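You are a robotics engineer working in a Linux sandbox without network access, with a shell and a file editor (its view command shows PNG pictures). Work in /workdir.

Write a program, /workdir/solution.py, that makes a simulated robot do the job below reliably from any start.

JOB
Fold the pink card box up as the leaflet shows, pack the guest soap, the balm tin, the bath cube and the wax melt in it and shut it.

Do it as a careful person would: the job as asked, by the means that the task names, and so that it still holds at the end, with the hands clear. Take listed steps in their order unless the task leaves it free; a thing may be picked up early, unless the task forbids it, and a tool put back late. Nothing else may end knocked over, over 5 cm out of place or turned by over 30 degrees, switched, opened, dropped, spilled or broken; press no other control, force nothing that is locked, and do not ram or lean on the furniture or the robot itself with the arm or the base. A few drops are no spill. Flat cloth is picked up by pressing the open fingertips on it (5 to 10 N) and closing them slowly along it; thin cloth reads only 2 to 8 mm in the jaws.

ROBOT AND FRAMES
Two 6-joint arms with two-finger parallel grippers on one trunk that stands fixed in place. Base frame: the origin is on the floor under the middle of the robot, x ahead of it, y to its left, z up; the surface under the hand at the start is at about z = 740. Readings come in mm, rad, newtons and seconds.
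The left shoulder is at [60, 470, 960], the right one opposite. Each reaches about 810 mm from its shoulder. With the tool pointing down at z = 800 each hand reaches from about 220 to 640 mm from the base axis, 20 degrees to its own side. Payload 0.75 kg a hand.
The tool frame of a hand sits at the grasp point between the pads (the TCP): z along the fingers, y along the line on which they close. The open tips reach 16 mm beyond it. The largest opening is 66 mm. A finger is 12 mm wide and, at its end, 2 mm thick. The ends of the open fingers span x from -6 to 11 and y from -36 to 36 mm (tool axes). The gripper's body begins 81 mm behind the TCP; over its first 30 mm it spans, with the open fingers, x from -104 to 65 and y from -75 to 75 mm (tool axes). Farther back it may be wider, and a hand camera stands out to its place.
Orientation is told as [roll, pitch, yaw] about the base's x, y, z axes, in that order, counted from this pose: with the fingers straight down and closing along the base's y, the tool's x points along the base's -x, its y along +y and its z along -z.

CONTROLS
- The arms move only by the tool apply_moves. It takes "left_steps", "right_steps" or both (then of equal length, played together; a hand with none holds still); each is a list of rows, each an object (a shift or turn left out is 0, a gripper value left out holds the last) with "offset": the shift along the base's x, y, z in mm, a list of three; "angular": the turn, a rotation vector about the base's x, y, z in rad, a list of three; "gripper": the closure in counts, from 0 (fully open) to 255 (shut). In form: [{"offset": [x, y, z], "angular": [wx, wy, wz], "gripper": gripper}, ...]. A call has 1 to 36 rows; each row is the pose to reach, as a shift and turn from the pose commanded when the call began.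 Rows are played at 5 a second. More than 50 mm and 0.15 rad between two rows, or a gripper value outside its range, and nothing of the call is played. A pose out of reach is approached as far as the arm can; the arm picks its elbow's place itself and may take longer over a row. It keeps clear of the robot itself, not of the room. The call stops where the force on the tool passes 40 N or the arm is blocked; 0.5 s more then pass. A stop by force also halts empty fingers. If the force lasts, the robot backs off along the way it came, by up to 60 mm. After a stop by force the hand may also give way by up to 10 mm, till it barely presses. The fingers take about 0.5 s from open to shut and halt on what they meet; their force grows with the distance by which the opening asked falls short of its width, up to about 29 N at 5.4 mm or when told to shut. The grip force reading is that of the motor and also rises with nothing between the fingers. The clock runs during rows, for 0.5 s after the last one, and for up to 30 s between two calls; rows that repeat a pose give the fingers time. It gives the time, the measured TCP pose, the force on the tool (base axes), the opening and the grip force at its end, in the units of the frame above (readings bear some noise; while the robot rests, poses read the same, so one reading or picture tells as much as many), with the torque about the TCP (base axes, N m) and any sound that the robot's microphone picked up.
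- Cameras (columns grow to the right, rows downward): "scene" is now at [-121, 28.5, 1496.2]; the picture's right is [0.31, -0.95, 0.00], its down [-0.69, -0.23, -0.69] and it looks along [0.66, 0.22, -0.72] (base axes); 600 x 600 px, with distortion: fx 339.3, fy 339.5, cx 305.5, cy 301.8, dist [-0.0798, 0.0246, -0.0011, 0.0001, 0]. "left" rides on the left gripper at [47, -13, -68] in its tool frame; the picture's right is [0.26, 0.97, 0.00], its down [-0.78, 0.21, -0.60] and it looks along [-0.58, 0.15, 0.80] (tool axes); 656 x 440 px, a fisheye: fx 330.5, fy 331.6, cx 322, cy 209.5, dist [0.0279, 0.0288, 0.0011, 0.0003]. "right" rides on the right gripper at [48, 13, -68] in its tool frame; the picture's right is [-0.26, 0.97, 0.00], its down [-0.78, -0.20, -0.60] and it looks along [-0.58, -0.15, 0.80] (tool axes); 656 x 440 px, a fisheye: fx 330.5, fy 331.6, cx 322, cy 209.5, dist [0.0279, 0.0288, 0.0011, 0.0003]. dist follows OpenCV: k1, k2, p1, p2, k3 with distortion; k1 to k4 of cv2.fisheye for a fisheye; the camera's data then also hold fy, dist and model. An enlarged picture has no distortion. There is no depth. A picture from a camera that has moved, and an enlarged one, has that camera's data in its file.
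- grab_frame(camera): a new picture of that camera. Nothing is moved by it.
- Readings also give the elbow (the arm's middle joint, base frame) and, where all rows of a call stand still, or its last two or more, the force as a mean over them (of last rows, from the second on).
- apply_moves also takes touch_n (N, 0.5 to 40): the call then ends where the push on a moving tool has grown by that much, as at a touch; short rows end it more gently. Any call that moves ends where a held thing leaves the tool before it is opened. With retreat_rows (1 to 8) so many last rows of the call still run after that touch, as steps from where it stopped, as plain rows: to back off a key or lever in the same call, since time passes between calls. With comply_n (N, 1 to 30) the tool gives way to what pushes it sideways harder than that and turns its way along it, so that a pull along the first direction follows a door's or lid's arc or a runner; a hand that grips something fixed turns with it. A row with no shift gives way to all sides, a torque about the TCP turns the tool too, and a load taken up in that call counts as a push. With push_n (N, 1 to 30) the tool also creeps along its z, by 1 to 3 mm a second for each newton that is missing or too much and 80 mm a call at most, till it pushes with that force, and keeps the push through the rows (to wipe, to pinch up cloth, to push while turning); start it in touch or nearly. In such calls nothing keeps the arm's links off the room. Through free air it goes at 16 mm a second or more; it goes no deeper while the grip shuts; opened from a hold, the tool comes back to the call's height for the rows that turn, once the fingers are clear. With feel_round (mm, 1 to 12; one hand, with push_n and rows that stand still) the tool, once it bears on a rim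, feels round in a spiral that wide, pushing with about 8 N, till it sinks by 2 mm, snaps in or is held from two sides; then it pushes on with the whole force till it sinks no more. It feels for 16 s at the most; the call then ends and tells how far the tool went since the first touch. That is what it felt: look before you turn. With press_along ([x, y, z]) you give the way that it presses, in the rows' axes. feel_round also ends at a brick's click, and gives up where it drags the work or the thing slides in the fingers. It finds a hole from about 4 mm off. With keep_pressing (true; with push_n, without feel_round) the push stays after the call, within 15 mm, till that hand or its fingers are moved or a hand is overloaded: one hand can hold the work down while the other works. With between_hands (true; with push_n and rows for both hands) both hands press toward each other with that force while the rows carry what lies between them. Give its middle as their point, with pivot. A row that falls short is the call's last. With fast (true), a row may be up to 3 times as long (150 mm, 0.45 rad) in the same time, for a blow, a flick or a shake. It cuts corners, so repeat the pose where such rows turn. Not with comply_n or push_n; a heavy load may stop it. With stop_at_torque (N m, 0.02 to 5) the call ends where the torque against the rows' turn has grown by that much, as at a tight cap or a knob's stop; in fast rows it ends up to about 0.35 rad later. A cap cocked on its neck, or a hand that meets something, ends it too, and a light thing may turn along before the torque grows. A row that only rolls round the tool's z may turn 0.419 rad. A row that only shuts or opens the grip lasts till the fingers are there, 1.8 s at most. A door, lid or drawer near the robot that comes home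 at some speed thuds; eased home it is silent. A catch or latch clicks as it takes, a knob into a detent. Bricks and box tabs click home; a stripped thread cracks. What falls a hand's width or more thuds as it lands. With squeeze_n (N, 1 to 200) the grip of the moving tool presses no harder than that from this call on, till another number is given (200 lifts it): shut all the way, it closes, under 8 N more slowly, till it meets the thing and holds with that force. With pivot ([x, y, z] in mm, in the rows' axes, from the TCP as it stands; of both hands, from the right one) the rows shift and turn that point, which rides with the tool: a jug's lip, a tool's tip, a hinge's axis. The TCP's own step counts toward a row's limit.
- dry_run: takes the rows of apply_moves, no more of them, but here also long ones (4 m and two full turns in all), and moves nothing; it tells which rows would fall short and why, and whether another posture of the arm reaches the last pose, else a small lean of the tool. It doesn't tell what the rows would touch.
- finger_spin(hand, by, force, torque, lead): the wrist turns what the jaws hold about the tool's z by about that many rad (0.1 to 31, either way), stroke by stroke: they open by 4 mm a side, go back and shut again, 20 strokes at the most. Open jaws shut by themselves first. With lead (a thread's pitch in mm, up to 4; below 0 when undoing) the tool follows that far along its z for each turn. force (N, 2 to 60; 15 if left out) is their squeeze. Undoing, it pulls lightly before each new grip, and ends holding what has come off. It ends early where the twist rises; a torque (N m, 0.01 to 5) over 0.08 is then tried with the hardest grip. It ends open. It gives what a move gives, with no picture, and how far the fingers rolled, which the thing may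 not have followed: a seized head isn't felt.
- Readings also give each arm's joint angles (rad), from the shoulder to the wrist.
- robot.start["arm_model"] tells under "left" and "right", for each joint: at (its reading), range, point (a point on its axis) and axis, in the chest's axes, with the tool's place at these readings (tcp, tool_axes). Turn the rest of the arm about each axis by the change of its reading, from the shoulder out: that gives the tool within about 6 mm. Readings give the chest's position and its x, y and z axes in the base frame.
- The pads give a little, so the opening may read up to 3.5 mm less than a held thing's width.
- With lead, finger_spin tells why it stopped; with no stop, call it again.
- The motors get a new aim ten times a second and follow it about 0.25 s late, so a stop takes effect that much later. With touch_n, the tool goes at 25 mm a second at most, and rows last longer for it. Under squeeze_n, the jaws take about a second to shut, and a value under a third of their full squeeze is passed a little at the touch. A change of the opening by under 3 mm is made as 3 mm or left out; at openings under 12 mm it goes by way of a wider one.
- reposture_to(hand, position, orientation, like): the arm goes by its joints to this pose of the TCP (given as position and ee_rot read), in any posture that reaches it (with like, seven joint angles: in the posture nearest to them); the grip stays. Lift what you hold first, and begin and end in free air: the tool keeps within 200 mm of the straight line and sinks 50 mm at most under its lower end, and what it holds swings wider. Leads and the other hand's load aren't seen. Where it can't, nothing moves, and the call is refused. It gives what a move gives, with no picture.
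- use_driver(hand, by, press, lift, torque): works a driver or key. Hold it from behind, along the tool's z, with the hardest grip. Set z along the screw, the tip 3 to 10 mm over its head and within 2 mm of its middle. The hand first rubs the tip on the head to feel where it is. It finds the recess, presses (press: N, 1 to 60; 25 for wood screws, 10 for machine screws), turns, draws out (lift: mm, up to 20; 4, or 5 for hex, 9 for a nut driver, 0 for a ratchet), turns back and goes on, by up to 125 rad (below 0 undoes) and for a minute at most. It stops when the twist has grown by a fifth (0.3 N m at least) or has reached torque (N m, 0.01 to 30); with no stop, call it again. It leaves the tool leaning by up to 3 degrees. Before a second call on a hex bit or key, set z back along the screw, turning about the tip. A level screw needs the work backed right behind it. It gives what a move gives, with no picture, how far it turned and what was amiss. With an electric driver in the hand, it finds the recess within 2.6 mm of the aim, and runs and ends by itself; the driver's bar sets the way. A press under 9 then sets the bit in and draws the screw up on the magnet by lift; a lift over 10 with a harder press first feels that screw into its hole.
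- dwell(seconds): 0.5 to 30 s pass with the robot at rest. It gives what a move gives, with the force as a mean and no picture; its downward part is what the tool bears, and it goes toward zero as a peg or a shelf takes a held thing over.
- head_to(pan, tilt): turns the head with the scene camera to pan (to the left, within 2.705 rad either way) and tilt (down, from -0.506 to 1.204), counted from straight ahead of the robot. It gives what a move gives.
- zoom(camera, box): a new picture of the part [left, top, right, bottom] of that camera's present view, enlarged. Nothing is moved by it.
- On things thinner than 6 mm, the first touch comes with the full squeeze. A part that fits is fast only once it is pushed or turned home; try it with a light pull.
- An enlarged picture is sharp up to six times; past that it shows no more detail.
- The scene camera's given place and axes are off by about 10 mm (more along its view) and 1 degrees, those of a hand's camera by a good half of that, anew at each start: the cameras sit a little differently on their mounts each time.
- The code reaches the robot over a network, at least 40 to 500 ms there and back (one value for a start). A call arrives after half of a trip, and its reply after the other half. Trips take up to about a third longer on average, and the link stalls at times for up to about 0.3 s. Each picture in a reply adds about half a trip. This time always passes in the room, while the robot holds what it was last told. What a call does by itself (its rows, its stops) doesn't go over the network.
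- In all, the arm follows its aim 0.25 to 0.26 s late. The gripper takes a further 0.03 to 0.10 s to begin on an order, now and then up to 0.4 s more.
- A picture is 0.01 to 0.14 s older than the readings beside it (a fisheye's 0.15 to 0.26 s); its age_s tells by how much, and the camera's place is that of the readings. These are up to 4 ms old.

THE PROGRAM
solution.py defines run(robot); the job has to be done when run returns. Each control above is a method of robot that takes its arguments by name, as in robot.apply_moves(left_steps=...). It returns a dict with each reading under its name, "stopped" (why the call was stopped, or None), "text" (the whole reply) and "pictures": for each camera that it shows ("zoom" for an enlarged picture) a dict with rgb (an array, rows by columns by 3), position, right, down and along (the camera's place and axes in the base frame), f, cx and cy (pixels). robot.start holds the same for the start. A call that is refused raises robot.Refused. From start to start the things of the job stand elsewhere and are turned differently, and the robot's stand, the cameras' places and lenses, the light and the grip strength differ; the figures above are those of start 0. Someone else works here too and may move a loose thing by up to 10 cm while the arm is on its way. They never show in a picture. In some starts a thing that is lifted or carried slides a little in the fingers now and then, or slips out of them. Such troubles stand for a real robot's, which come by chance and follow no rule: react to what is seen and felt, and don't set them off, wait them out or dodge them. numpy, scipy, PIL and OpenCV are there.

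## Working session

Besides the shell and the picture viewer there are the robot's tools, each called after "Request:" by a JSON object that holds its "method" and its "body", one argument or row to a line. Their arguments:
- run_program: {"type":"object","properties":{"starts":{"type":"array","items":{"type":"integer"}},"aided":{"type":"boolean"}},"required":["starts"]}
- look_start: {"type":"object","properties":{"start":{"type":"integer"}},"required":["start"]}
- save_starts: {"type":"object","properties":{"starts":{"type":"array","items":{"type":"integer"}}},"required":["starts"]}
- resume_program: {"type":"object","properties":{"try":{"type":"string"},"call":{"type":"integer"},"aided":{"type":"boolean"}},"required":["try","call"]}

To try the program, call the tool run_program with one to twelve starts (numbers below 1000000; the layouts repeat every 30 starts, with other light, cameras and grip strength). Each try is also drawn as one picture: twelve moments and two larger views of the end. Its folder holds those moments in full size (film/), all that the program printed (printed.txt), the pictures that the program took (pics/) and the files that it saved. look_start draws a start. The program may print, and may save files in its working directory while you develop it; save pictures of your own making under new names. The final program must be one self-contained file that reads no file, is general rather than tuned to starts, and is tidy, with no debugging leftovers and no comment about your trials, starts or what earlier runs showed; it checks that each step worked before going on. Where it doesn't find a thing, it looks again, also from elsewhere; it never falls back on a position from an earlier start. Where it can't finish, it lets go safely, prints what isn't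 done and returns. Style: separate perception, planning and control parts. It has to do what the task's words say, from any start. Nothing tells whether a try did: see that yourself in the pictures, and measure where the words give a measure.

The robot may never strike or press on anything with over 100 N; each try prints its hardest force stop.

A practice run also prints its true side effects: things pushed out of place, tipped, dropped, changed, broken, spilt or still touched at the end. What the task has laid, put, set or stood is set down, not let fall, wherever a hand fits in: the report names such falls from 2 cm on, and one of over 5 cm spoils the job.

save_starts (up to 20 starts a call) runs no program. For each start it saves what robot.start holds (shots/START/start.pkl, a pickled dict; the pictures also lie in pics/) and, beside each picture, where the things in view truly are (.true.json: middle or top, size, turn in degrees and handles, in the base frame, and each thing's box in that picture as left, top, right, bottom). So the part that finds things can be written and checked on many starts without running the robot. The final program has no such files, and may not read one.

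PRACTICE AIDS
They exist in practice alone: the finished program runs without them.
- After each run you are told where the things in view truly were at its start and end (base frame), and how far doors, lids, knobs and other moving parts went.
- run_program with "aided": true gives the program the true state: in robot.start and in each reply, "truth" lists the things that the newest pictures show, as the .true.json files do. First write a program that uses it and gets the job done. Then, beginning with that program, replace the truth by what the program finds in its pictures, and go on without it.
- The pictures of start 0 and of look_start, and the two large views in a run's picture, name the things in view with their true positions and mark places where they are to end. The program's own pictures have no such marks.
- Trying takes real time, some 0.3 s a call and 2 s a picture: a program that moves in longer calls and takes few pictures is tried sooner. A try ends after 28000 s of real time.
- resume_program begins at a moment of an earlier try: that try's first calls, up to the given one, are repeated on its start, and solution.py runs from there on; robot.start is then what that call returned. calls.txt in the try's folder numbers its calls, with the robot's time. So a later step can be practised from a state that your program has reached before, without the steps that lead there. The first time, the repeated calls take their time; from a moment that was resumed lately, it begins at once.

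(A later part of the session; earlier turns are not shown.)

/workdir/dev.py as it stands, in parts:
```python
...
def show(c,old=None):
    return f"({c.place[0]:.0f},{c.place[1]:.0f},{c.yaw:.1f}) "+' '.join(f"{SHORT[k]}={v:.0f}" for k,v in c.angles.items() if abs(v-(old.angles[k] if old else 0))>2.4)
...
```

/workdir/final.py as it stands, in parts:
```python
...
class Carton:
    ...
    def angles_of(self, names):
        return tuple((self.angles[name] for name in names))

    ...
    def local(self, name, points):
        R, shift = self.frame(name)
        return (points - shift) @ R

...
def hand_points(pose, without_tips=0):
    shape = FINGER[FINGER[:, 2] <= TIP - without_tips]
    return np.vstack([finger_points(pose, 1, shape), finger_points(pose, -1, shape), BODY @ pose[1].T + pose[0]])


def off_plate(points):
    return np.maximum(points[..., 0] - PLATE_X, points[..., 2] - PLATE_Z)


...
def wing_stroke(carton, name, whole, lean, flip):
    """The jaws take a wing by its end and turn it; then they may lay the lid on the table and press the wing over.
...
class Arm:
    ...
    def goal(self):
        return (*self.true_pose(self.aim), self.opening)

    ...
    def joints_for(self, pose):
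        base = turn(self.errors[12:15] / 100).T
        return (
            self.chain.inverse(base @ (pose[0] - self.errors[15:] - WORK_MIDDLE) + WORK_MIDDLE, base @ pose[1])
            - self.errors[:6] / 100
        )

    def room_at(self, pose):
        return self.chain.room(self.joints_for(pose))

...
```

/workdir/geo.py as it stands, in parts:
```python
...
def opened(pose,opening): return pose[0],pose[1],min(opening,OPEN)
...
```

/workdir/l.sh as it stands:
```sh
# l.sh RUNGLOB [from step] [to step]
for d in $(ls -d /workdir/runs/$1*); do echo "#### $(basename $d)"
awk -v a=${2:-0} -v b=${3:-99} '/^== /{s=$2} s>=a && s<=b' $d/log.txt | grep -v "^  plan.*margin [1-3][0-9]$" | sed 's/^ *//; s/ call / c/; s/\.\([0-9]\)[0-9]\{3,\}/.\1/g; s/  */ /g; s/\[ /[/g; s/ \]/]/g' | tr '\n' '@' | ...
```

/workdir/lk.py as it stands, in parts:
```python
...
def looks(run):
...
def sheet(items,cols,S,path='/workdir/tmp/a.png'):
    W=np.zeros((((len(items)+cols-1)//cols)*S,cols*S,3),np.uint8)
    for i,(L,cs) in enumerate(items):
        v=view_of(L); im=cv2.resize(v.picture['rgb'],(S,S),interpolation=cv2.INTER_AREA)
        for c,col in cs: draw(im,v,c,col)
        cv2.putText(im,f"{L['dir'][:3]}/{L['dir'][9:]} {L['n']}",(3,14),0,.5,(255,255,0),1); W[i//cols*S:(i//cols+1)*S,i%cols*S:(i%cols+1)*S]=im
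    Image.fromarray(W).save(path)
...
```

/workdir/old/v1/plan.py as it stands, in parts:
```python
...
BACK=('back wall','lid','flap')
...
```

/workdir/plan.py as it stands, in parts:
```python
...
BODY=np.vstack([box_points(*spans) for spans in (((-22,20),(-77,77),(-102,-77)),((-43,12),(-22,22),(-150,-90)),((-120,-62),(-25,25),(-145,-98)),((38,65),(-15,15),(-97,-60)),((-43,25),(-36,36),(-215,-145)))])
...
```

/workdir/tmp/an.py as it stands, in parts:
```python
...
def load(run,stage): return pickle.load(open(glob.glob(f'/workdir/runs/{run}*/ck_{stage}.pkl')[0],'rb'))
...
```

Request:
{"method": "run_program", "body": {
  "starts": [31,45,50,57],
  "aided": true
}}

```text
start 31: the program ran to its end; ended at 462 s after 158 calls; force stops 1, the hardest at 40 N; side effects: none; picture: runs/067_start31/film.png
truly, at the start (base frame, mm): pink card box middle [468.0, -6.0, 741.0], turned 172.0 degrees; guest soap middle [328.0, 344.0, 757.0], turned -89.0 degrees; pink card box inside top [467.0, -7.0, 743.0], turned 172.0 degrees; balm tin middle [395.0, 319.0, 755.0], turned -93.0 degrees; bath cube middle [462.0, 345.0, 758.0], turned -100.0 degrees; wax melt middle [529.0, 322.0, 755.0], turned -87.0 degrees; pink card box right side middle [347.0, 12.0, 741.0], turned to 0.0 degrees (shut 90.0, open 0.0); pink card box right back ear middle [331.0, -94.0, 741.0], turned to 0.0 degrees (shut 90.0, open 0.0); pink card box right front ear middle [363.0, 118.0, 741.0], turned to -0.0 degrees (shut 90.0, open 0.0); treat tray middle [427.0, 323.0, 745.0], turned -93.0 degrees; pink card box back wall middle [452.0, -112.0, 741.0], turned to -0.0 degrees (shut 90.0, open 0.0); pink card box right lid wing middle [326.0, -200.0, 741.0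], turned to 0.0 degrees (shut 90.0, open 0.0); pink card box front wall middle [483.0, 100.0, 741.0], turned to -0.0 degrees (shut 90.0, open 0.0); pink card box wall top middle [487.0, 129.0, 741.0], turned to -0.0 degrees (shut 90.0, open 0.0); pink card box inner wall middle [492.0, 157.0, 741.0], turned to -0.0 degrees (shut 90.0, open 0.0); pink card box lid middle [437.0, -213.0, 741.0], turned to 0.0 degrees (shut 90.0, open 0.0)
truly, at the end (base frame, mm): pink card box middle [394.0, -50.0, 742.0], turned -154.0 degrees; guest soap middle [328.0, 344.0, 757.0], turned -89.0 degrees; pink card box inside top [395.0, -51.0, 744.0], turned -154.0 degrees; balm tin middle [395.0, 319.0, 755.0], turned -93.0 degrees; bath cube middle [462.0, 345.0, 758.0], turned -100.0 degrees; wax melt middle [529.0, 322.0, 755.0], turned -87.0 degrees; pink card box right lid wing middle [385.0, -288.0, 758.0], turned to 0.2 degrees (shut 90.0, open 0.0); treat tray middle [427.0, 323.0, 745.0], turned -93.0 degrees; pink card box lid flap middle [526.0, -323.0, 778.0], turned to 1.1 degrees (shut 90.0, open 0.0); pink card box right back ear middle [334.0, -191.0, 767.0], turned to -37.0 degrees (shut 90.0, open 0.0); pink card box lid middle [484.0, -237.0, 757.0], turned to 13.4 degrees (shut 90.0, open 0.0); blue jeans middle [631.0, -515.0, 780.0], its own corners (two of the hem, then the upper outer ends) [[500.0, -538.0, 785.0], [606.0, -614.0, 769.0], [710.0, -614.0, 746.0], [657.0, -516.0, 750.0]], the middle of its top edge [715.0, -529.0, 745.0], 22% lying open; orders basket middle [635.0, -515.0, 782.0], turned 0.0 degrees; purple t-shirt middle [625.0, 544.0, 780.0], its own corners (two of the hem, then the upper outer ends) [[621.0, 464.0, 746.0], [602.0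, 539.0, 745.0], [723.0, 560.0, 745.0], [552.0, 483.0, 747.0]], the middle of its top edge [677.0, 634.0, 745.0], 17% lying open; pink card box back wall middle [441.0, -146.0, 742.0], turned to -1.8 degrees (shut 90.0, open 0.0); returns basket middle [635.0, 535.0, 782.0], turned 0.0 degrees
truly, parts that move: pink card box right side turns from 90 (shut) to 0 (open) degrees: 0 at the start, 0 to 160.6 on the way, 84.5 at the end; pink card box right back ear turns from 90 (shut) to 0 (open) degrees: 0 at the start, -76.5 to 1.3 on the way, -37 at the end; pink card box right front ear turns from 90 (shut) to 0 (open) degrees: -0 at the start, -76.5 to 94.2 on the way, 74.6 at the end; pink card box back wall turns from 90 (shut) to 0 (open) degrees: -0 at the start, -2.7 to 13.7 on the way, -1.8 at the end; pink card box right lid wing turns from 90 (shut) to 0 (open) degrees: 0 at the start, 0 to 0.2 on the way, 0.2 at the end; pink card box front wall turns from 90 (shut) to 0 (open) degrees: -0 at the start, -0.1 to 0.4 on the way, 0 at the end; pink card box wall top turns from 90 (shut) to 0 (open) degrees: -0 at the start, -0.1 to -0 on the way, -0 at the end; pink card box inner wall turns from 90 (shut) to 0 (open) degrees: -0 at the start, -0 to 0.1 on the way, 0.1 at the end

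start 45: the program ran to its end; ended at 564 s after 216 calls; force stops 0; side effects: none; picture: runs/067_start45/film.png
truly, at the start (base frame, mm): pink card box middle [459.0, -57.0, 741.0], turned -174.0 degrees; guest soap middle [348.0, 268.0, 757.0], turned -85.0 degrees; pink card box inside top [459.0, -59.0, 743.0], turned -174.0 degrees; balm tin middle [416.0, 248.0, 755.0], turned -89.0 degrees; bath cube middle [482.0, 279.0, 758.0], turned -96.0 degrees; wax melt middle [550.0, 261.0, 755.0], turned -83.0 degrees; pink card box right side middle [338.0, -70.0, 741.0], turned to 0.0 degrees (shut 90.0, open 0.0); pink card box right front ear middle [327.0, 37.0, 741.0], turned to -0.0 degrees (shut 90.0, open 0.0); pink card box front wall middle [448.0, 50.0, 741.0], turned to -0.0 degrees (shut 90.0, open 0.0); pink card box wall top middle [445.0, 78.0, 741.0], turned to -0.0 degrees (shut 90.0, open 0.0); pink card box right back ear middle [349.0, -176.0, 741.0], turned to 0.0 degrees (shut 90.0, open 0.0); pink card box inner wall middle [442.0, 107.0, 741.0], turned to -0.0 degrees (shut 90.0, open 0.0); pink card box back wall middle [470.0, -164.0, 741.0], turned to -0.0 degrees (shut 90.0, open 0.0); treat tray middle [448.0, 255.0, 745.0], turned -89.0 degrees; purple t-shirt middle [625.0, 494.0, 780.0], its own corners (two of the hem, then the upper outer ends) [[621.0, 414.0, 746.0], [602.0, 489.0, 745.0], [723.0, 510.0, 745.0], [552.0, 433.0, 747.0]], the middle of its top edge [677.0, 584.0, 745.0], 17% lying open; pink card box left side middle [581.0, -44.0, 741.0], turned to 0.0 degrees (shut 90.0, open 0.0)
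truly, at the end (base frame, mm): pink card box middle [405.0, -4.0, 741.0], turned 158.0 degrees; guest soap middle [348.0, 268.0, 757.0], turned -85.0 degrees; pink card box inside top [404.0, -5.0, 743.0], turned 158.0 degrees; balm tin middle [416.0, 248.0, 755.0], turned -89.0 degrees; bath cube middle [482.0, 279.0, 758.0], turned -96.0 degrees; wax melt middle [550.0, 261.0, 755.0], turned -83.0 degrees; pink card box lid flap middle [311.0, -235.0, 887.0], turned to 1.1 degrees (shut 90.0, open 0.0); pink card box left lid wing middle [436.0, -203.0, 830.0], turned to 53.7 degrees (shut 90.0, open 0.0); treat tray middle [448.0, 255.0, 745.0], turned -89.0 degrees; pink card box lid middle [337.0, -173.0, 817.0], turned to 21.8 degrees (shut 90.0, open 0.0); pink card box right lid wing middle [233.0, -133.0, 819.0], turned to 0.2 degrees (shut 90.0, open 0.0); purple t-shirt middle [625.0, 494.0, 780.0], its own corners (two of the hem, then the upper outer ends) [[621.0, 414.0, 746.0], [602.0, 489.0, 745.0], [723.0, 510.0, 745.0], [552.0, 433.0, 747.0]], the middle of its top edge [677.0, 584.0, 745.0], 17% lying open; blue jeans middle [631.0, -565.0, 780.0], its own corners (two of the hem, then the upper outer ends) [[500.0, -588.0, 785.0], [606.0, -664.0, 769.0], [710.0, -664.0, 746.0], [657.0, -566.0, 750.0]], the middle of its top edge [715.0, -579.0, 745.0], 22% lying open; orders basket middle [635.0, -565.0, 782.0], turned 0.0 degrees; returns basket middle [635.0, 485.0, 782.0], turned 0.0 degrees; pink card box right front ear middle [372.0, 94.0, 768.0], turned to 89.7 degrees (shut 90.0, open 0.0)
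truly, parts that move: pink card box right side turns from 90 (shut) to 0 (open) degrees: 0 at the start, 0 to 161 on the way, 88.7 at the end; pink card box right front ear turns from 90 (shut) to 0 (open) degrees: -0 at the start, -78 to 94 on the way, 89.7 at the end; pink card box front wall turns from 90 (shut) to 0 (open) degrees: -0 at the start, -0 to 90.5 on the way, 89.5 at the end; pink card box wall top turns from 90 (shut) to 0 (open) degrees: -0 at the start, -0.1 to 97 on the way, 81.5 at the end; pink card box right back ear turns from 90 (shut) to 0 (open) degrees: 0 at the start, -77.9 to 153 on the way, 81.2 at the end; pink card box inner wall turns from 90 (shut) to 0 (open) degrees: -0 at the start, -0 to 110.8 on the way, 97.6 at the end; pink card box back wall turns from 90 (shut) to 0 (open) degrees: -0 at the start, -2.5 to 41.4 on the way, 23.8 at the end; pink card box left side turns from 90 (shut) to 0 (open) degrees: 0 at the start, 0 to 159.5 on the way, 88.8 at the end

start 50: the program ran to its end; ended at 530 s after 215 calls; force stops 0; side effects: none; picture: runs/067_start50/film.png
truly, at the start (base frame, mm): pink card box middle [463.0, -26.0, 741.0], turned 168.0 degrees; guest soap middle [379.0, 274.0, 757.0], turned -87.0 degrees; pink card box inside top [462.0, -28.0, 743.0], turned 168.0 degrees; balm tin middle [446.0, 251.0, 755.0], turned -91.0 degrees; bath cube middle [513.0, 280.0, 758.0], turned -98.0 degrees; wax melt middle [580.0, 259.0, 755.0], turned -85.0 degrees; pink card box right side middle [343.0, -1.0, 741.0], turned to 0.0 degrees (shut 90.0, open 0.0); pink card box right back ear middle [321.0, -105.0, 741.0], turned to 0.0 degrees (shut 90.0, open 0.0); pink card box right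 front ear middle [366.0, 105.0, 741.0], turned to -0.0 degrees (shut 90.0, open 0.0); pink card box back wall middle [440.0, -131.0, 741.0], turned to -0.0 degrees (shut 90.0, open 0.0); pink card box right lid wing middle [309.0, -210.0, 741.0], turned to 0.0 degrees (shut 90.0, open 0.0); pink card box front wall middle [485.0, 78.0, 741.0], turned to -0.0 degrees (shut 90.0, open 0.0); pink card box wall top middle [492.0, 107.0, 741.0], turned to -0.0 degrees (shut 90.0, open 0.0); pink card box inner wall middle [498.0, 134.0, 741.0], turned to -0.0 degrees (shut 90.0, open 0.0); pink card box lid middle [418.0, -231.0, 741.0], turned to -0.0 degrees (shut 90.0, open 0.0); treat tray middle [478.0, 257.0, 745.0], turned -91.0 degrees
truly, at the end (base frame, mm): pink card box middle [406.0, 1.0, 741.0], turned 158.0 degrees; guest soap middle [379.0, 274.0, 757.0], turned -87.0 degrees; pink card box inside top [406.0, -1.0, 743.0], turned 158.0 degrees; balm tin middle [446.0, 251.0, 755.0], turned -91.0 degrees; bath cube middle [513.0, 280.0, 758.0], turned -98.0 degrees; wax melt middle [580.0, 259.0, 755.0], turned -85.0 degrees; pink card box lid flap middle [311.0, -233.0, 884.0], turned to 1.2 degrees (shut 90.0, open 0.0); pink card box left lid wing middle [436.0, -200.0, 829.0], turned to 53.6 degrees (shut 90.0, open 0.0); pink card box lid middle [337.0, -169.0, 816.0], turned to 20.5 degrees (shut 90.0, open 0.0); treat tray middle [478.0, 257.0, 745.0], turned -91.0 degrees; pink card box right lid wing middle [233.0, -129.0, 818.0], turned to 0.1 degrees (shut 90.0, open 0.0); pink card box right front ear middle [373.0, 99.0, 768.0], turned to 89.7 degrees (shut 90.0, open 0.0); pink card box back wall middle [367.0, -97.0, 752.0], turned to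 23.8 degrees (shut 90.0, open 0.0); purple t-shirt middle [675.0, 494.0, 780.0], its own corners (two of the hem, then the upper outer ends) [[671.0, 414.0, 746.0], [652.0, 489.0, 745.0], [773.0, 510.0, 745.0], [602.0, 433.0, 747.0]], the middle of its top edge [727.0, 584.0, 745.0], 17% lying open; pink card box left back ear middle [439.0, -101.0, 768.0], turned to 82.2 degrees (shut 90.0, open 0.0); blue jeans middle [681.0, -565.0, 780.0], its own corners (two of the hem, then the upper outer ends) [[550.0, -588.0, 785.0], [656.0, -664.0, 769.0], [760.0, -664.0, 746.0], [707.0, -566.0, 750.0]], the middle of its top edge [765.0, -579.0, 745.0], 22% lying open
truly, parts that move: pink card box right side turns from 90 (shut) to 0 (open) degrees: 0 at the start, 0 to 160.8 on the way, 88.7 at the end; pink card box right back ear turns from 90 (shut) to 0 (open) degrees: 0 at the start, -76.9 to 154.4 on the way, 81.1 at the end; pink card box right front ear turns from 90 (shut) to 0 (open) degrees: -0 at the start, -76.9 to 133.6 on the way, 89.7 at the end; pink card box back wall turns from 90 (shut) to 0 (open) degrees: -0 at the start, -1 to 41.9 on the way, 23.8 at the end; pink card box right lid wing turns from 90 (shut) to 0 (open) degrees: 0 at the start, 0 to 0.1 on the way, 0.1 at the end; pink card box front wall turns from 90 (shut) to 0 (open) degrees: -0 at the start, -0.1 to 90.5 on the way, 89.5 at the end; pink card box wall top turns from 90 (shut) to 0 (open) degrees: -0 at the start, -0.1 to 97.2 on the way, 80.7 at the end; pink card box inner wall turns from 90 (shut) to 0 (open) degrees: -0 at the start, -0 to 110.5 on the way, 98.4 at the end

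start 57: the program ran to its end; ended at 417 s after 175 calls; force stops 0; side effects: none; picture: runs/067_start57/film.png
truly, at the start (base frame, mm): pink card box middle [432.0, -16.0, 741.0], turned -171.0 degrees; guest soap middle [401.0, 275.0, 757.0], turned -85.0 degrees; pink card box inside top [433.0, -18.0, 743.0], turned -171.0 degrees; balm tin middle [469.0, 254.0, 755.0], turned -89.0 degrees; bath cube middle [535.0, 286.0, 758.0], turned -96.0 degrees; wax melt middle [603.0, 268.0, 755.0], turned -83.0 degrees; pink card box right side middle [312.0, -36.0, 741.0], turned to -0.0 degrees (shut 90.0, open 0.0); pink card box right front ear middle [295.0, 71.0, 741.0], turned to -0.0 degrees (shut 90.0, open 0.0); pink card box right back ear middle [329.0, -141.0, 741.0], turned to 0.0 degrees (shut 90.0, open 0.0); pink card box front wall middle [416.0, 89.0, 741.0], turned to -0.0 degrees (shut 90.0, open 0.0); pink card box back wall middle [449.0, -122.0, 741.0], turned to -0.0 degrees (shut 90.0, open 0.0); pink card box wall top middle [411.0, 118.0, 741.0], turned to -0.0 degrees (shut 90.0, open 0.0); pink card box inner wall middle [407.0, 146.0, 741.0], turned to -0.0 degrees (shut 90.0, open 0.0); treat tray middle [501.0, 261.0, 745.0], turned -89.0 degrees; pink card box left side middle [553.0, 3.0, 741.0], turned to 0.0 degrees (shut 90.0, open 0.0); pink card box right lid wing middle [355.0, -244.0, 741.0], turned to 0.0 degrees (shut 90.0, open 0.0)
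truly, at the end (base frame, mm): pink card box middle [258.0, 31.0, 742.0], turned -90.0 degrees; guest soap middle [401.0, 275.0, 757.0], turned -85.0 degrees; pink card box inside top [260.0, 31.0, 743.0], turned -90.0 degrees; balm tin middle [469.0, 254.0, 755.0], turned -89.0 degrees; bath cube middle [535.0, 286.0, 758.0], turned -96.0 degrees; wax melt middle [603.0, 268.0, 755.0], turned -83.0 degrees; treat tray middle [501.0, 261.0, 745.0], turned -89.0 degrees; pink card box left back ear middle [362.0, 141.0, 767.0], turned to -28.0 degrees (shut 90.0, open 0.0); pink card box left side middle [259.0, 128.0, 767.0], turned to 88.9 degrees (shut 90.0, open 0.0); pink card box left lid wing middle [467.0, 142.0, 770.0], turned to 0.1 degrees (shut 90.0, open 0.0); purple t-shirt middle [675.0, 494.0, 780.0], its own corners (two of the hem, then the upper outer ends) [[671.0, 414.0, 746.0], [652.0, 489.0, 745.0], [773.0, 510.0, 745.0], [602.0, 433.0, 747.0]], the middle of its top edge [727.0, 584.0, 745.0], 17% lying open; returns basket middle [685.0, 485.0, 782.0], turned 0.0 degrees; blue jeans middle [681.0, -565.0, 780.0], its own corners (two of the hem, then the upper outer ends) [[550.0, -588.0, 785.0], [656.0, -664.0, 769.0], [760.0, -664.0, 746.0], [707.0, -566.0, 750.0]], the middle of its top edge [765.0, -579.0, 745.0], 22% lying open; orders basket middle [685.0, -565.0, 782.0], turned 0.0 degrees; pink card box right back ear middle [362.0, -78.0, 767.0], turned to -23.8 degrees (shut 90.0, open 0.0); pink card box left front ear middle [180.0, 99.0, 768.0], turned to 89.6 degrees (shut 90.0, open 0.0)
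truly, parts that move: pink card box right side turns from 90 (shut) to 0 (open) degrees: -0 at the start, -0 to 160.4 on the way, 89.6 at the end; pink card box right front ear turns from 90 (shut) to 0 (open) degrees: -0 at the start, -75.1 to 133.5 on the way, 89.6 at the end; pink card box right back ear turns from 90 (shut) to 0 (open) degrees: 0 at the start, -75.1 to 4.2 on the way, -23.8 at the end; pink card box front wall turns from 90 (shut) to 0 (open) degrees: -0 at the start, -0 to 90.5 on the way, 89.5 at the end; pink card box back wall turns from 90 (shut) to 0 (open) degrees: -0 at the start, -0 to 22.2 on the way, 3 at the end; pink card box wall top turns from 90 (shut) to 0 (open) degrees: -0 at the start, -0.1 to 97 on the way, 81.1 at the end; pink card box inner wall turns from 90 (shut) to 0 (open) degrees: -0 at the start, -0 to 110.6 on the way, 98 at the end; pink card box left side turns from 90 (shut) to 0 (open) degrees: 0 at the start, 0 to 159.2 on the way, 88.9 at the end
```

```bash
cd /workdir; bash l.sh 067_start31 0 99 | cut -c1-1500; bash l.sh 067_start57 2 99 | cut -c1-1200
```

```text
#### 067_start31
== 0 c0 t 0 ; calibration [1.4 2.6 0.6 0.3 0.5 1.3 0.7 0.6 1.8 1. 1.2 1.4] ; room edge 255.0 leaflet 640.0 tray [429. 316.6 748.] 176.0 right 241 (468,-11,-8.9)  ; gauge d(-0.4,5.3,0.5) 
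== 1 c31 t 90.9 ; 36 (382,-25,25.7)  ; 41 (376,-39,30.0) 
== 2 c41 t 125.9 ; 44 (376,-40,30.0)  ; 51 (376,-41,30.0)  ; 58 (377,-42,29.9) L=25 
== 3 c58 t 165.2 ; 64 (376,-39,29.9) tilt=8 L=9  ; grip left 2.0 lag 3.0 ; 72 (374,-36,29.4) tilt=-0 L=19 fs=56  ; 74 (375,-33,29.5) tilt=22 L=22  ; grip right 4.3 lag 1.2 ; 83 (372,-36,29.4) tilt=-0 L=20 ns=56 ns~ ; 85 (372,-37,29.4) ns=51 
== 4 c85 t 245.5 ; 89 (372,-37,29.4)  ; 96 (373,-36,29.3) ns=85 nfe=-37 nbe=-38 
== 5 c96 t 272.4 ; 104 (373,-36,29.3) fs=86 ffe=-36 fbe=-37 
== 6 c104 t 295.2 ; grip left 1.7 lag 1.2 ; text: stopped in row 32 (left hand): the force on the tool passed its limit at 40 N (the readings are from after the stop); the commanded pose is now the measured one ; !! SETBACK stopped in row 32 (left hand): the force on the tool passed its limit at 40 N (the readings are from after the stop); the commanded pose is now the measured one ; 113 (393,-50,25.1) nfe=49  ; 116 (393,-50,25.1)  ; grip left 1.7 lag 0.5 ; 121 (393,-49,24.9) nfe=74 
== 7 c121 t 358.2 ; grip left 1.7 lag 1.9 ; 127 (394,-49,24.3) ffe=75 
== 8 c127 t 378.3 ; 133 (394,-49,24.3) L=8 ERR d(1.7,1.2,-0.2)  ; !! SETBACK the blank did not rise ; 138 (394,-51,24.6) L=14  ; 141 (395,-51,24.6) tilt=3 L=7 ERR d(1.8,0.8,-0.2)  ; !! SETBACK the blank did not rise ; 146 (395,-53,25.0) tilt=-0 L=13 ERR d(1.6,0.7,-0.2)  ; 149 (396,-53,25.0) tilt=3 L=6 ERR d(2.0,0.8,-0.2)  ; !! SETBACK the blank did not rise ; 154 (396,-54,25.1) tilt=-0 L=12 ERR d(1.6,0.6,-0.3)  ; !! UNFINISHED folding the front wall and wall top and inner wall
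#### 067_start57
== 2 c42 t 126.4 ; 45 (391,-37,33.0)  ; 52 (391,-37,33.0) L=4  ; 59 (391,-37,33.0) B=3 L=21 
== 3 c59 t 154.7 ; 65 (389,-35,32.8) tilt=9 B=-0 L=10  ; grip left 4.2 lag 1.2 ; 73 (389,-34,32.7) tilt=-0 L=18 fs=56  ; 75 (388,-35,32.0) tilt=21 L=22 fw=4 nw=-2 ERR d(1.7,0.1,0.0)  ; grip right 2.8 lag 1.1 ; 83 (385,-31,33.8) tilt=0 L=18 fs=52 fw=-1 ns=56 nw=1  ; 85 (385,-31,33.8) ns=51 
== 4 c85 t 223.5 ; 89 (385,-31,33.8) nbe=-1  ; 96 (386,-31,33.8) ns=82 nfe=-35 nbe=-36 
== 5 c96 t 245.8 ; 103 (386,-32,33.7) fs=83 ffe=-34 fbe=-35 
== 6 c103 t 257.8 ; grip left 1.7 lag 1.2 ; 109 (386,-32,34.0) nfe=74 
== 7 c109 t 277.7 ; grip left 1.7 lag 1.9 ; 115 (387,-32,33.8) ffe=76 
== 8 c115 t 294.9 ; 121 (385,-33,33.7) tilt=8 L=9  ; grip left 2.0 lag 0.5 ; 129 (388,-31,33.7) tilt=0 F=15 T=18 I=18 L=17 fbe=-28  ; 134 (387,-31,33.7) F=22 T=34 I=10 
== 9 c134 t 329.0 ; width 9.5 ; width 10.4  ; width 10.1  ; 148 (387,-30,33.8) F=87 T=85 I=104 fs=90 ffe=90 ns=88 nfe=90 ERR T+9  ; grip left 8.4 lag 1.6 ; text: heard: click, click ; width 9.0 heard: click, click ; 154 (386,-28,33.9) F=90 ERR I+6 
== 10 c154 t 362.6 ; grip left 8.4 lag 1.2 ; 161 (411,-1,-21.6) T=80 I=100 
== 11 c161 t 377.9 ; grip right 1.7 lag 2.1 ; text: stopped in row 22 (right hand): the arm was blocked; the commanded pose is now the measured one ; !! SETBACK stopped in row 22 (right hand): the arm was blocked; the commanded pose is now the measured one ; !! UNFINISHED finding the carton again
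```

```bash
cd /workdir; bash l.sh 067_start45 1 99 | cut -c1-700; bash l.sh 067_start50 1 99 | cut -c1-600
```

```text
#### 067_start45
== 1 c35 t 98.1 ; 41 (390,-30,26.9)  ; 46 (382,-36,28.5) 
== 2 c46 t 135.9 ; 49 (382,-36,28.5)  ; 56 (382,-36,28.5) L=19  ; 63 (383,-37,28.5) L=26 
== 3 c63 t 172.8 ; 69 (381,-32,28.2) tilt=9 L=9  ; grip left 3.8 lag 3.0 ; 76 (381,-31,27.0) tilt=-0 L=19 fs=54  ; 78 (382,-27,26.0) tilt=22 L=22  ; grip right 3.1 lag 2.0 ; 86 (380,-25,27.3) tilt=-0 ns=56  ; 88 (379,-25,27.4) 
== 4 c88 t 242.8 ; 92 (379,-25,27.4)  ; 99 (380,-24,27.3) ns=86 nfe=-39 nbe=-39 
== 5 c99 t 268.1 ; 106 (380,-24,27.3) fs=85 ffe=-34 fbe=-35 
== 6 c106 t 280.8 ; grip left 1.8 lag 0.7 ; 112 (394,-30,21.8) nfe=57  ; grip left 2.1 lag 2.2 ; 117 (394,-29,21.5) nfe=74 
== 7 c117 t 316.7 ; grip left 1.8 lag 1.3 ; 123 (394,-28,21.6) ffe=74 
== 8 c123 t 335.2 ; 128 (392,-28,21.5) tilt=8 L=7  ; grip left 2.1 lag 1.7 ; 136 (391,-28,20.9) tilt=0 F=14 T=18 I=18 L=18  ; 141 (392,-29,20.7) T=37 I=15 ns=82 ERR I+6 
== 9 c141 t 372.8 ; plan left (0, 1) margin 5 ; width 9.4 ; text: heard: click, click ; width 10.1 heard: click, click ; 151 (394,-31,20.0) F=81 T=84 I=104 fs=90 ffe=90 ns=89 nfe=90 ERR F-9 
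== 10 c151 t 394.0 ; grip left 8.4 lag 1.1 ; 158 (408,1,-22.0) F=90 T=80 I=100 
== 11 c158 t 409.0 ; grip right 1.8 lag 1.5 ; 164 (408,-1,-21.4) nbe=84 nbe~ ; 166 (408,-1,-21.5) nbe=82 
== 12 c166 t 438.5 ; grip right 1.8 lag 2.0 ; 172 (408,-2,-22.0) fbe=83 
== 13 c172 t 458.2
== 14 c174 t 464.8 ; 178 (408,-2,-21.9)  ; grip right 1.8 lag 4.5 ; 185 (408,-4,-22.4) B=25 L=24 
== 15 c185 t 486.8 ; grip right 1.8 lag 1.3 ; 191 (408,-5,-22.3) fw=56 
== 16 c191 t 503.0 ; !! SETBACK the right hand has no room ; 196 (406,-3,-22.0)  ; 199 (406,-3,-22.1)  ; !! SETBACK the right hand has no room ; 204 (404,-3,-22.0)  ; 207 (404,-3,-22.1)  ; !! SETBACK the right hand has no room ; 212 (403,-3,-21.9)  ; !! UNFINISHED folding the near wing
#### 067_start50
== 1 c35 t 99.0 ; 40 (391,-36,27.1)  ; 46 (396,-40,33.5) 
== 2 c46 t 135.2 ; 49 (396,-40,33.6)  ; 56 (397,-41,33.5) L=9  ; 63 (397,-41,33.5) L=23 
== 3 c63 t 168.7 ; 69 (395,-37,32.7) tilt=9 L=10  ; grip left 4.0 lag 3.2 ; 77 (395,-35,32.1) tilt=-0 L=18 fs=56  ; 79 (395,-33,31.0) tilt=21 L=23 fw=2 ERR d(2.0,-0.1,-0.1)  ; grip right 3.8 lag 2.5 ; 87 (396,-30,32.6) tilt=-0 L=19 fw=-1 ns=54  ; 89 (396,-30,32.3) ns=51 
== 4 c89 t 237.2 ; 93 (396,-30,32.3)  ; 100 (398,-30,32.2) ns=83 nfe=-36 nbe=-37 nfe~
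== 5 c100 t 259.5 ; 109 (398,-30,32.3) fs=85 ffe=-35 fbe=-36 
== 6 c109 t 280.1 ; grip left 1.9 lag 1.7 ; 115 (398,-30,32.1) nfe=74 
== 7 c115 t 297.5 ; grip left 1.9 lag 1.7 ; 121 (398,-29,32.0) ffe=74 
== 8 c121 t 314.5 ; 127 (398,-30,31.8) tilt=9 L=9  ; grip left 3.8 lag 2.0 ; 135 (401,-29,31.7) tilt=0 F=14 T=16 I=16 L=18 fbe=-31 nbe=-34 ERR d(1.8,0.4,-0.2)  ; 140 (400,-29,31.9) F=22 T=32 I=9 
== 9 c140 t 352.6 ; width 9.4 ; text: heard: click, click ; width 10.3 heard: click, click ; 150 (401,-30,31.8) F=73 T=84 I=104 fs=90 ffe=90 ns=89 nfe=90 ERR F-16 
== 10 c150 t 371.4 ; grip left 8.4 lag 1.5 ; 157 (409,1,-22.0) F=90 T=80 I=100 
== 11 c157 t 385.6 ; grip right 1.9 lag 1.5 ; 163 (408,-1,-21.8) nbe=84 nbe~ ; 165 (409,-1,-21.7) nbe=82 
== 12 c165 t 413.4 ; grip right 1.9 lag 3.9 ; 171 (409,-1,-22.1) fbe=83 
== 13 c171 t 431.8
== 14 c173 t 437.6 ; 177 (409,-1,-22.0)  ; grip right 1.9 lag 1.4 ; 184 (408,-2,-22.7) B=25 L=22 P=3 
== 15 c184 t 457.0 ; grip right 1.9 lag 0.9 ; 190 (408,-2,-22.6) fw=57 
== 16 c190 t 471.8 ; !! SETBACK the right hand has no room ; 195 (407,-2,-22.4) nw~ ; 198 (407,-2,-22.5)  ; !! SETBACK the right hand has no room ; 203 (408,-2,-22.4) nw~ ; 206 (408,-3,-22.4)  ; !! SETBACK the right hand has no room ; 211 (406,-2,-22.3) nw~ ; !! UNFINISHED folding the near wing
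```

```bash
cd /workdir; sed -n '159,175p' runs/067_start57/calls.txt | tr '\n' ';'; grep -n "plan" runs/067_start57/log.txt | tail -3; grep -n "plan" runs/067_start31/log.txt | tail -8; ls runs/067_start57/pics | tail -4; ls runs/067_start57/film; python3 - <<'E'
from lk import *
Ls=[L for L in looks('067_start31') if L['n'] in (104,113,127,133,138,141)]
sheet([(L,[]) for L in Ls],3,420)
for L in Ls: print(L['n'],show(L['true']), L['hands']['right'][0].round(), L['got'].local('lid',L['hands']['right'][0]+16*L['hands']['right'][1][:,2]).round())
E
```

```text
159 377.1 s apply_moves;160 377.9 s apply_moves;161 378.0 s zoom;162 382.9 s apply_moves;163 385.3 s apply_moves;164 390.1 s apply_moves;165 391.8 s apply_moves;166 395.6 s apply_moves;167 397.2 s apply_moves;168 404.0 s apply_moves;169 404.1 s zoom;170 407.3 s zoom;171 407.6 s zoom;172 412.7 s apply_moves;173 414.1 s apply_moves;174 415.6 s apply_moves;175 417.1 s apply_moves;55:  plan left (0, -1) margin 30
61:  plan left (0, -1) margin 30
65:  plan right (34, 10, -40, -1) margin 30
34:  plan left (10, 90, 0) margin 30
37:  plan left (34, 10, -120, 1) margin 20
42:  plan right (0, 20, 30, 0) margin 25
44:  plan left (45, 0, 0, 1) margin 29
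48:  plan left (45, 10, -40, -1) margin 30
52:  plan right (0, 0, 0, 0) margin 30
56:  plan right (0, 0, 0, 0) margin 30
60:  plan right (0, 0, 0, 0) margin 30
203_zoom.json
203_zoom.png
204_zoom.json
204_zoom.png
00_0s.png
01_15s.png
02_44s.png
03_77s.png
04_103s.png
05_135s.png
06_164s.png
07_198s.png
08_238s.png
09_299s.png
10_359s.png
11_417s.png
104 (371,-37,29.4) L=20 fs=85 ffe=-36 fbe=-36 ns=86 nfe=-37 nbe=-37 [403. -92. 758.] [ -1. -63.  28.]
113 (392,-50,25.3) L=20 fs=85 ffe=-36 fbe=-36 ns=86 nfe=-37 nbe=-37 [ 354. -454.  955.] [-205. -401.  111.]
127 (393,-50,24.5) L=20 fs=84 ffe=75 fbe=-36 ns=84 nfe=75 nbe=-37 [ 431. -116.  759.] [  5. -76.  24.]
133 (392,-51,24.5) L=11 fs=84 ffe=75 fbe=-36 ns=84 nfe=75 nbe=-37 [ 513. -286.  774.] [  12. -266.    2.]
138 (393,-52,24.7) L=16 fs=84 ffe=75 fbe=-36 ns=84 nfe=75 nbe=-37 [ 344. -453.  945.] [-212. -379.  133.]
141 (393,-52,24.8) L=10 fs=84 ffe=75 fbe=-36 ns=84 nfe=75 nbe=-37 [ 510. -287.  770.] [   7. -263.    2.]
```

View /workdir/tmp/a.png

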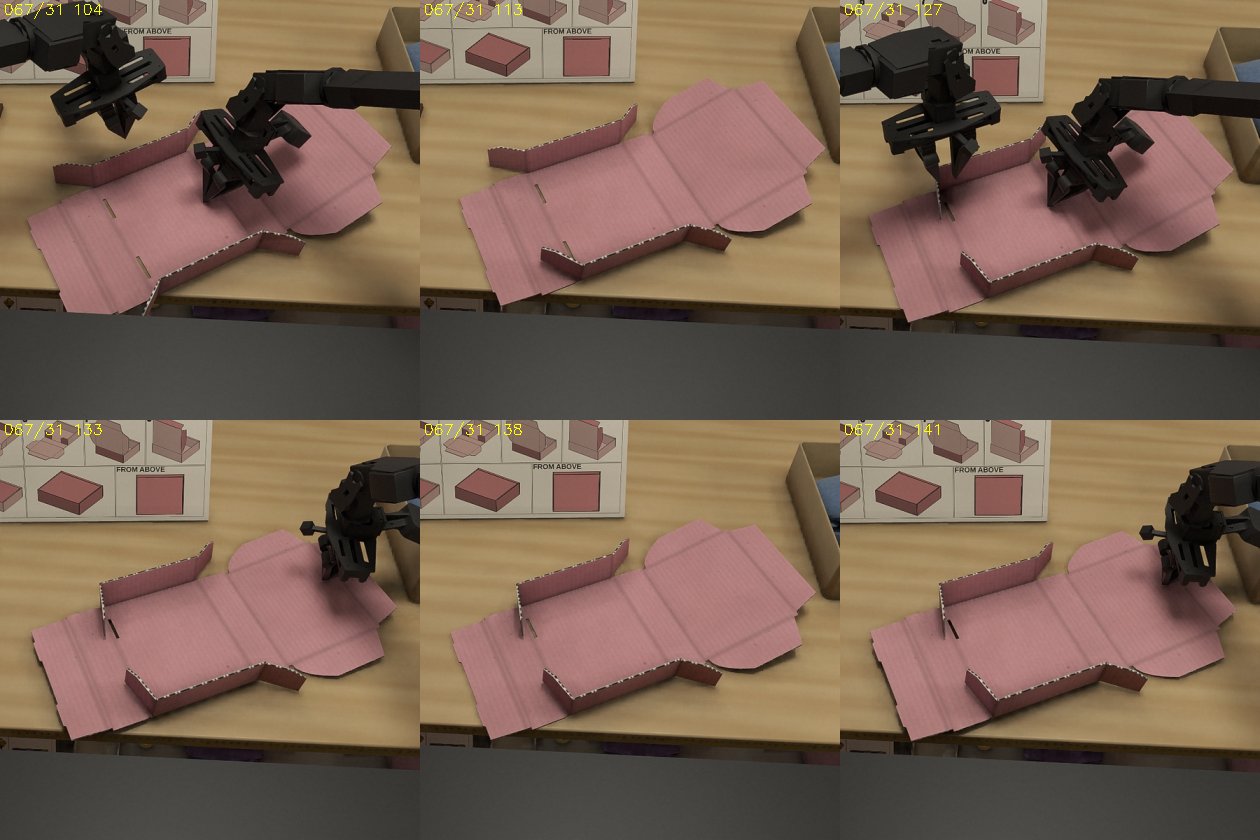

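```bash
cd /workdir; cat > tmp/m2.py <<'E'
import sys; sys.path.insert(0,'/workdir')
from dev import *
import geo; geo._log=open('/dev/null','w')
for run in ('067_start45','067_start50','065_start2','063_start14'):
  j=pickle.load(open(f'/workdir/runs/{run}/ck_16.pkl','rb')); c=j.carton; arm=j.arms['right']; tree=cKDTree(hand_points(j.arms['left'].goal())); ob=cKDTree(j.plan.obstacles)
  print(run,show(c)[:18],c.angles_of(BACK))
  for lean,flip in product((15,25,35,45),(1,-1)):
    path,_=wing_stroke(c,'near wing',True,lean,flip); path=[opened(path[0],44)]+path[::2]
    room=[150*arm.room_at(p) for p in path]; pts=[hand_points(p,20) for p in path]
    pl=[2*off_plate(p).min() for p in pts]; ot=[1.5*(tree.query(p)[0].min()-4) for p in pts]; tb=[2.5*(p[-len(BODY):,2].min()-743) for p in pts]
    if min(room)>-40: print('  ',lean,flip,*['%s %.0f@%d'%(n,min(v),np.argmin(v)) for n,v in (('room',room),('plate',pl),('other',ot),('table',tb))],np.degrees(arm.joints_for(path[np.argmin(room)])).round())
E
python3 tmp/m2.py
```

```text
067_start45 (408,-5,-22.3) F=9 (np.float64(24.797027114672055), np.float64(24.006090294279414), np.float64(2.1451423320407113))
   15 1 room 0@2 plate 9@0 other 131@10 table 179@10 [  73.    1.  139.  -69.   17. -175.]
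   15 -1 room 23@2 plate 2@0 other 40@10 table 180@10 [ 74.   1. 139. -68.  17.   5.]
   25 1 room -5@2 plate 2@0 other 131@10 table 179@10 [  79.    4.  134.  -62.   31. -177.]
   25 -1 room 60@2 plate -3@0 other 40@10 table 180@10 [ 80.   5. 134. -62.  31.   3.]
   35 1 room -5@2 plate -7@0 other 131@10 table 179@10 [  83.    9.  128.  -58.   44. -177.]
   35 -1 room 86@12 plate -11@0 other 40@10 table 180@10 [ 51.  25. 119.  -2.  41. -20.]
   45 1 room -6@2 plate -17@0 other 131@10 table 179@10 [  86.   15.  121.  -55.   56. -177.]
   45 -1 room 86@12 plate -28@0 other 40@10 table 180@10 [ 51.  25. 119.  -2.  41. -20.]
067_start50 (408,-2,-22.6) F=9 (np.float64(24.415671096253313), np.float64(21.76752030209989), np.float64(3.1060947537210715))
   15 1 room -10@3 plate -2@0 other 130@10 table 179@10 [  67.   -0.  137.  -36.   14. -179.]
   15 -1 room 16@3 plate -4@0 other 38@10 table 180@10 [ 68.   0. 136. -36.  15.   1.]
   25 1 room -11@3 plate -9@0 other 130@10 table 179@10 [  71.    3.  130.  -33.   29. -179.]
   25 -1 room 54@3 plate -12@0 other 38@10 table 180@10 [ 72.   3. 129. -33.  29.   1.]
   35 1 room -11@3 plate -18@0 other 130@10 table 179@10 [  74.    8.  122.  -31.   43. -179.]
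   35 -1 room 85@12 plate -22@0 other 38@10 table 180@10 [ 51.  24. 120.   1.  41. -17.]
   45 1 room -12@3 plate -26@0 other 130@10 table 179@10 [  76.   13.  114.  -30.   55. -179.]
   45 -1 room 85@12 plate -35@0 other 38@10 table 180@10 [ 51.  24. 120.   1.  41. -17.]
065_start2 (408,-2,-22.2) F=9 (np.float64(25.766597926603357), np.float64(23.351435183151985), np.float64(2.6424887479454955))
   15 1 room -1@2 plate 9@0 other 130@10 table 179@10 [  73.    1.  139.  -66.   18. -175.]
   15 -1 room 26@2 plate 5@0 other 39@10 table 180@10 [ 74.   1. 138. -65.  19.   5.]
   25 1 room -3@2 plate 3@0 other 130@10 table 179@10 [  79.    4.  133.  -60.   32. -176.]
   25 -1 room 63@2 plate -3@0 other 39@10 table 180@10 [ 80.   5. 133. -60.  33.   4.]
   35 1 room -3@2 plate -3@0 other 130@10 table 179@10 [  84.    9.  127.  -57.   45. -176.]
   35 -1 room 87@12 plate -8@0 other 39@10 table 180@10 [ 52.  24. 119.  -2.  42. -18.]
   45 1 room -4@3 plate -14@0 other 130@10 table 179@10 [ 76.  15. 110. -31.  60. 177.]
   45 -1 room 87@12 plate -24@0 other 39@10 table 180@10 [ 52.  24. 119.  -2.  42. -18.]
063_start14 (412,-2,-21.9) F=9 (24.0, 25, 1.4)
   15 1 room -4@2 plate 8@0 other 127@10 table 179@10 [  70.    0.  140.  -64.   17. -177.]
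   15 -1 room 24@2 plate 7@0 other 36@10 table 180@10 [ 71.   0. 139. -64.  18.   4.]
   25 1 room -6@2 plate 1@0 other 127@10 table 179@10 [  77.    3.  135.  -58.   31. -177.]
   25 -1 room 61@2 plate -3@0 other 36@10 table 180@10 [ 77.   4. 134. -58.  32.   3.]
   35 1 room -5@2 plate -9@0 other 127@10 table 179@10 [  81.    8.  129.  -55.   45. -177.]
   35 -1 room 91@12 plate -13@0 other 36@10 table 180@10 [ 49.  24. 119.   2.  43. -20.]
   45 1 room -4@2 plate -17@0 other 127@10 table 179@10 [  84.   14.  122.  -52.   57. -177.]
   45 -1 room 91@12 plate -33@0 other 36@10 table 180@10 [ 49.  24. 119.   2.  43. -20.]
```

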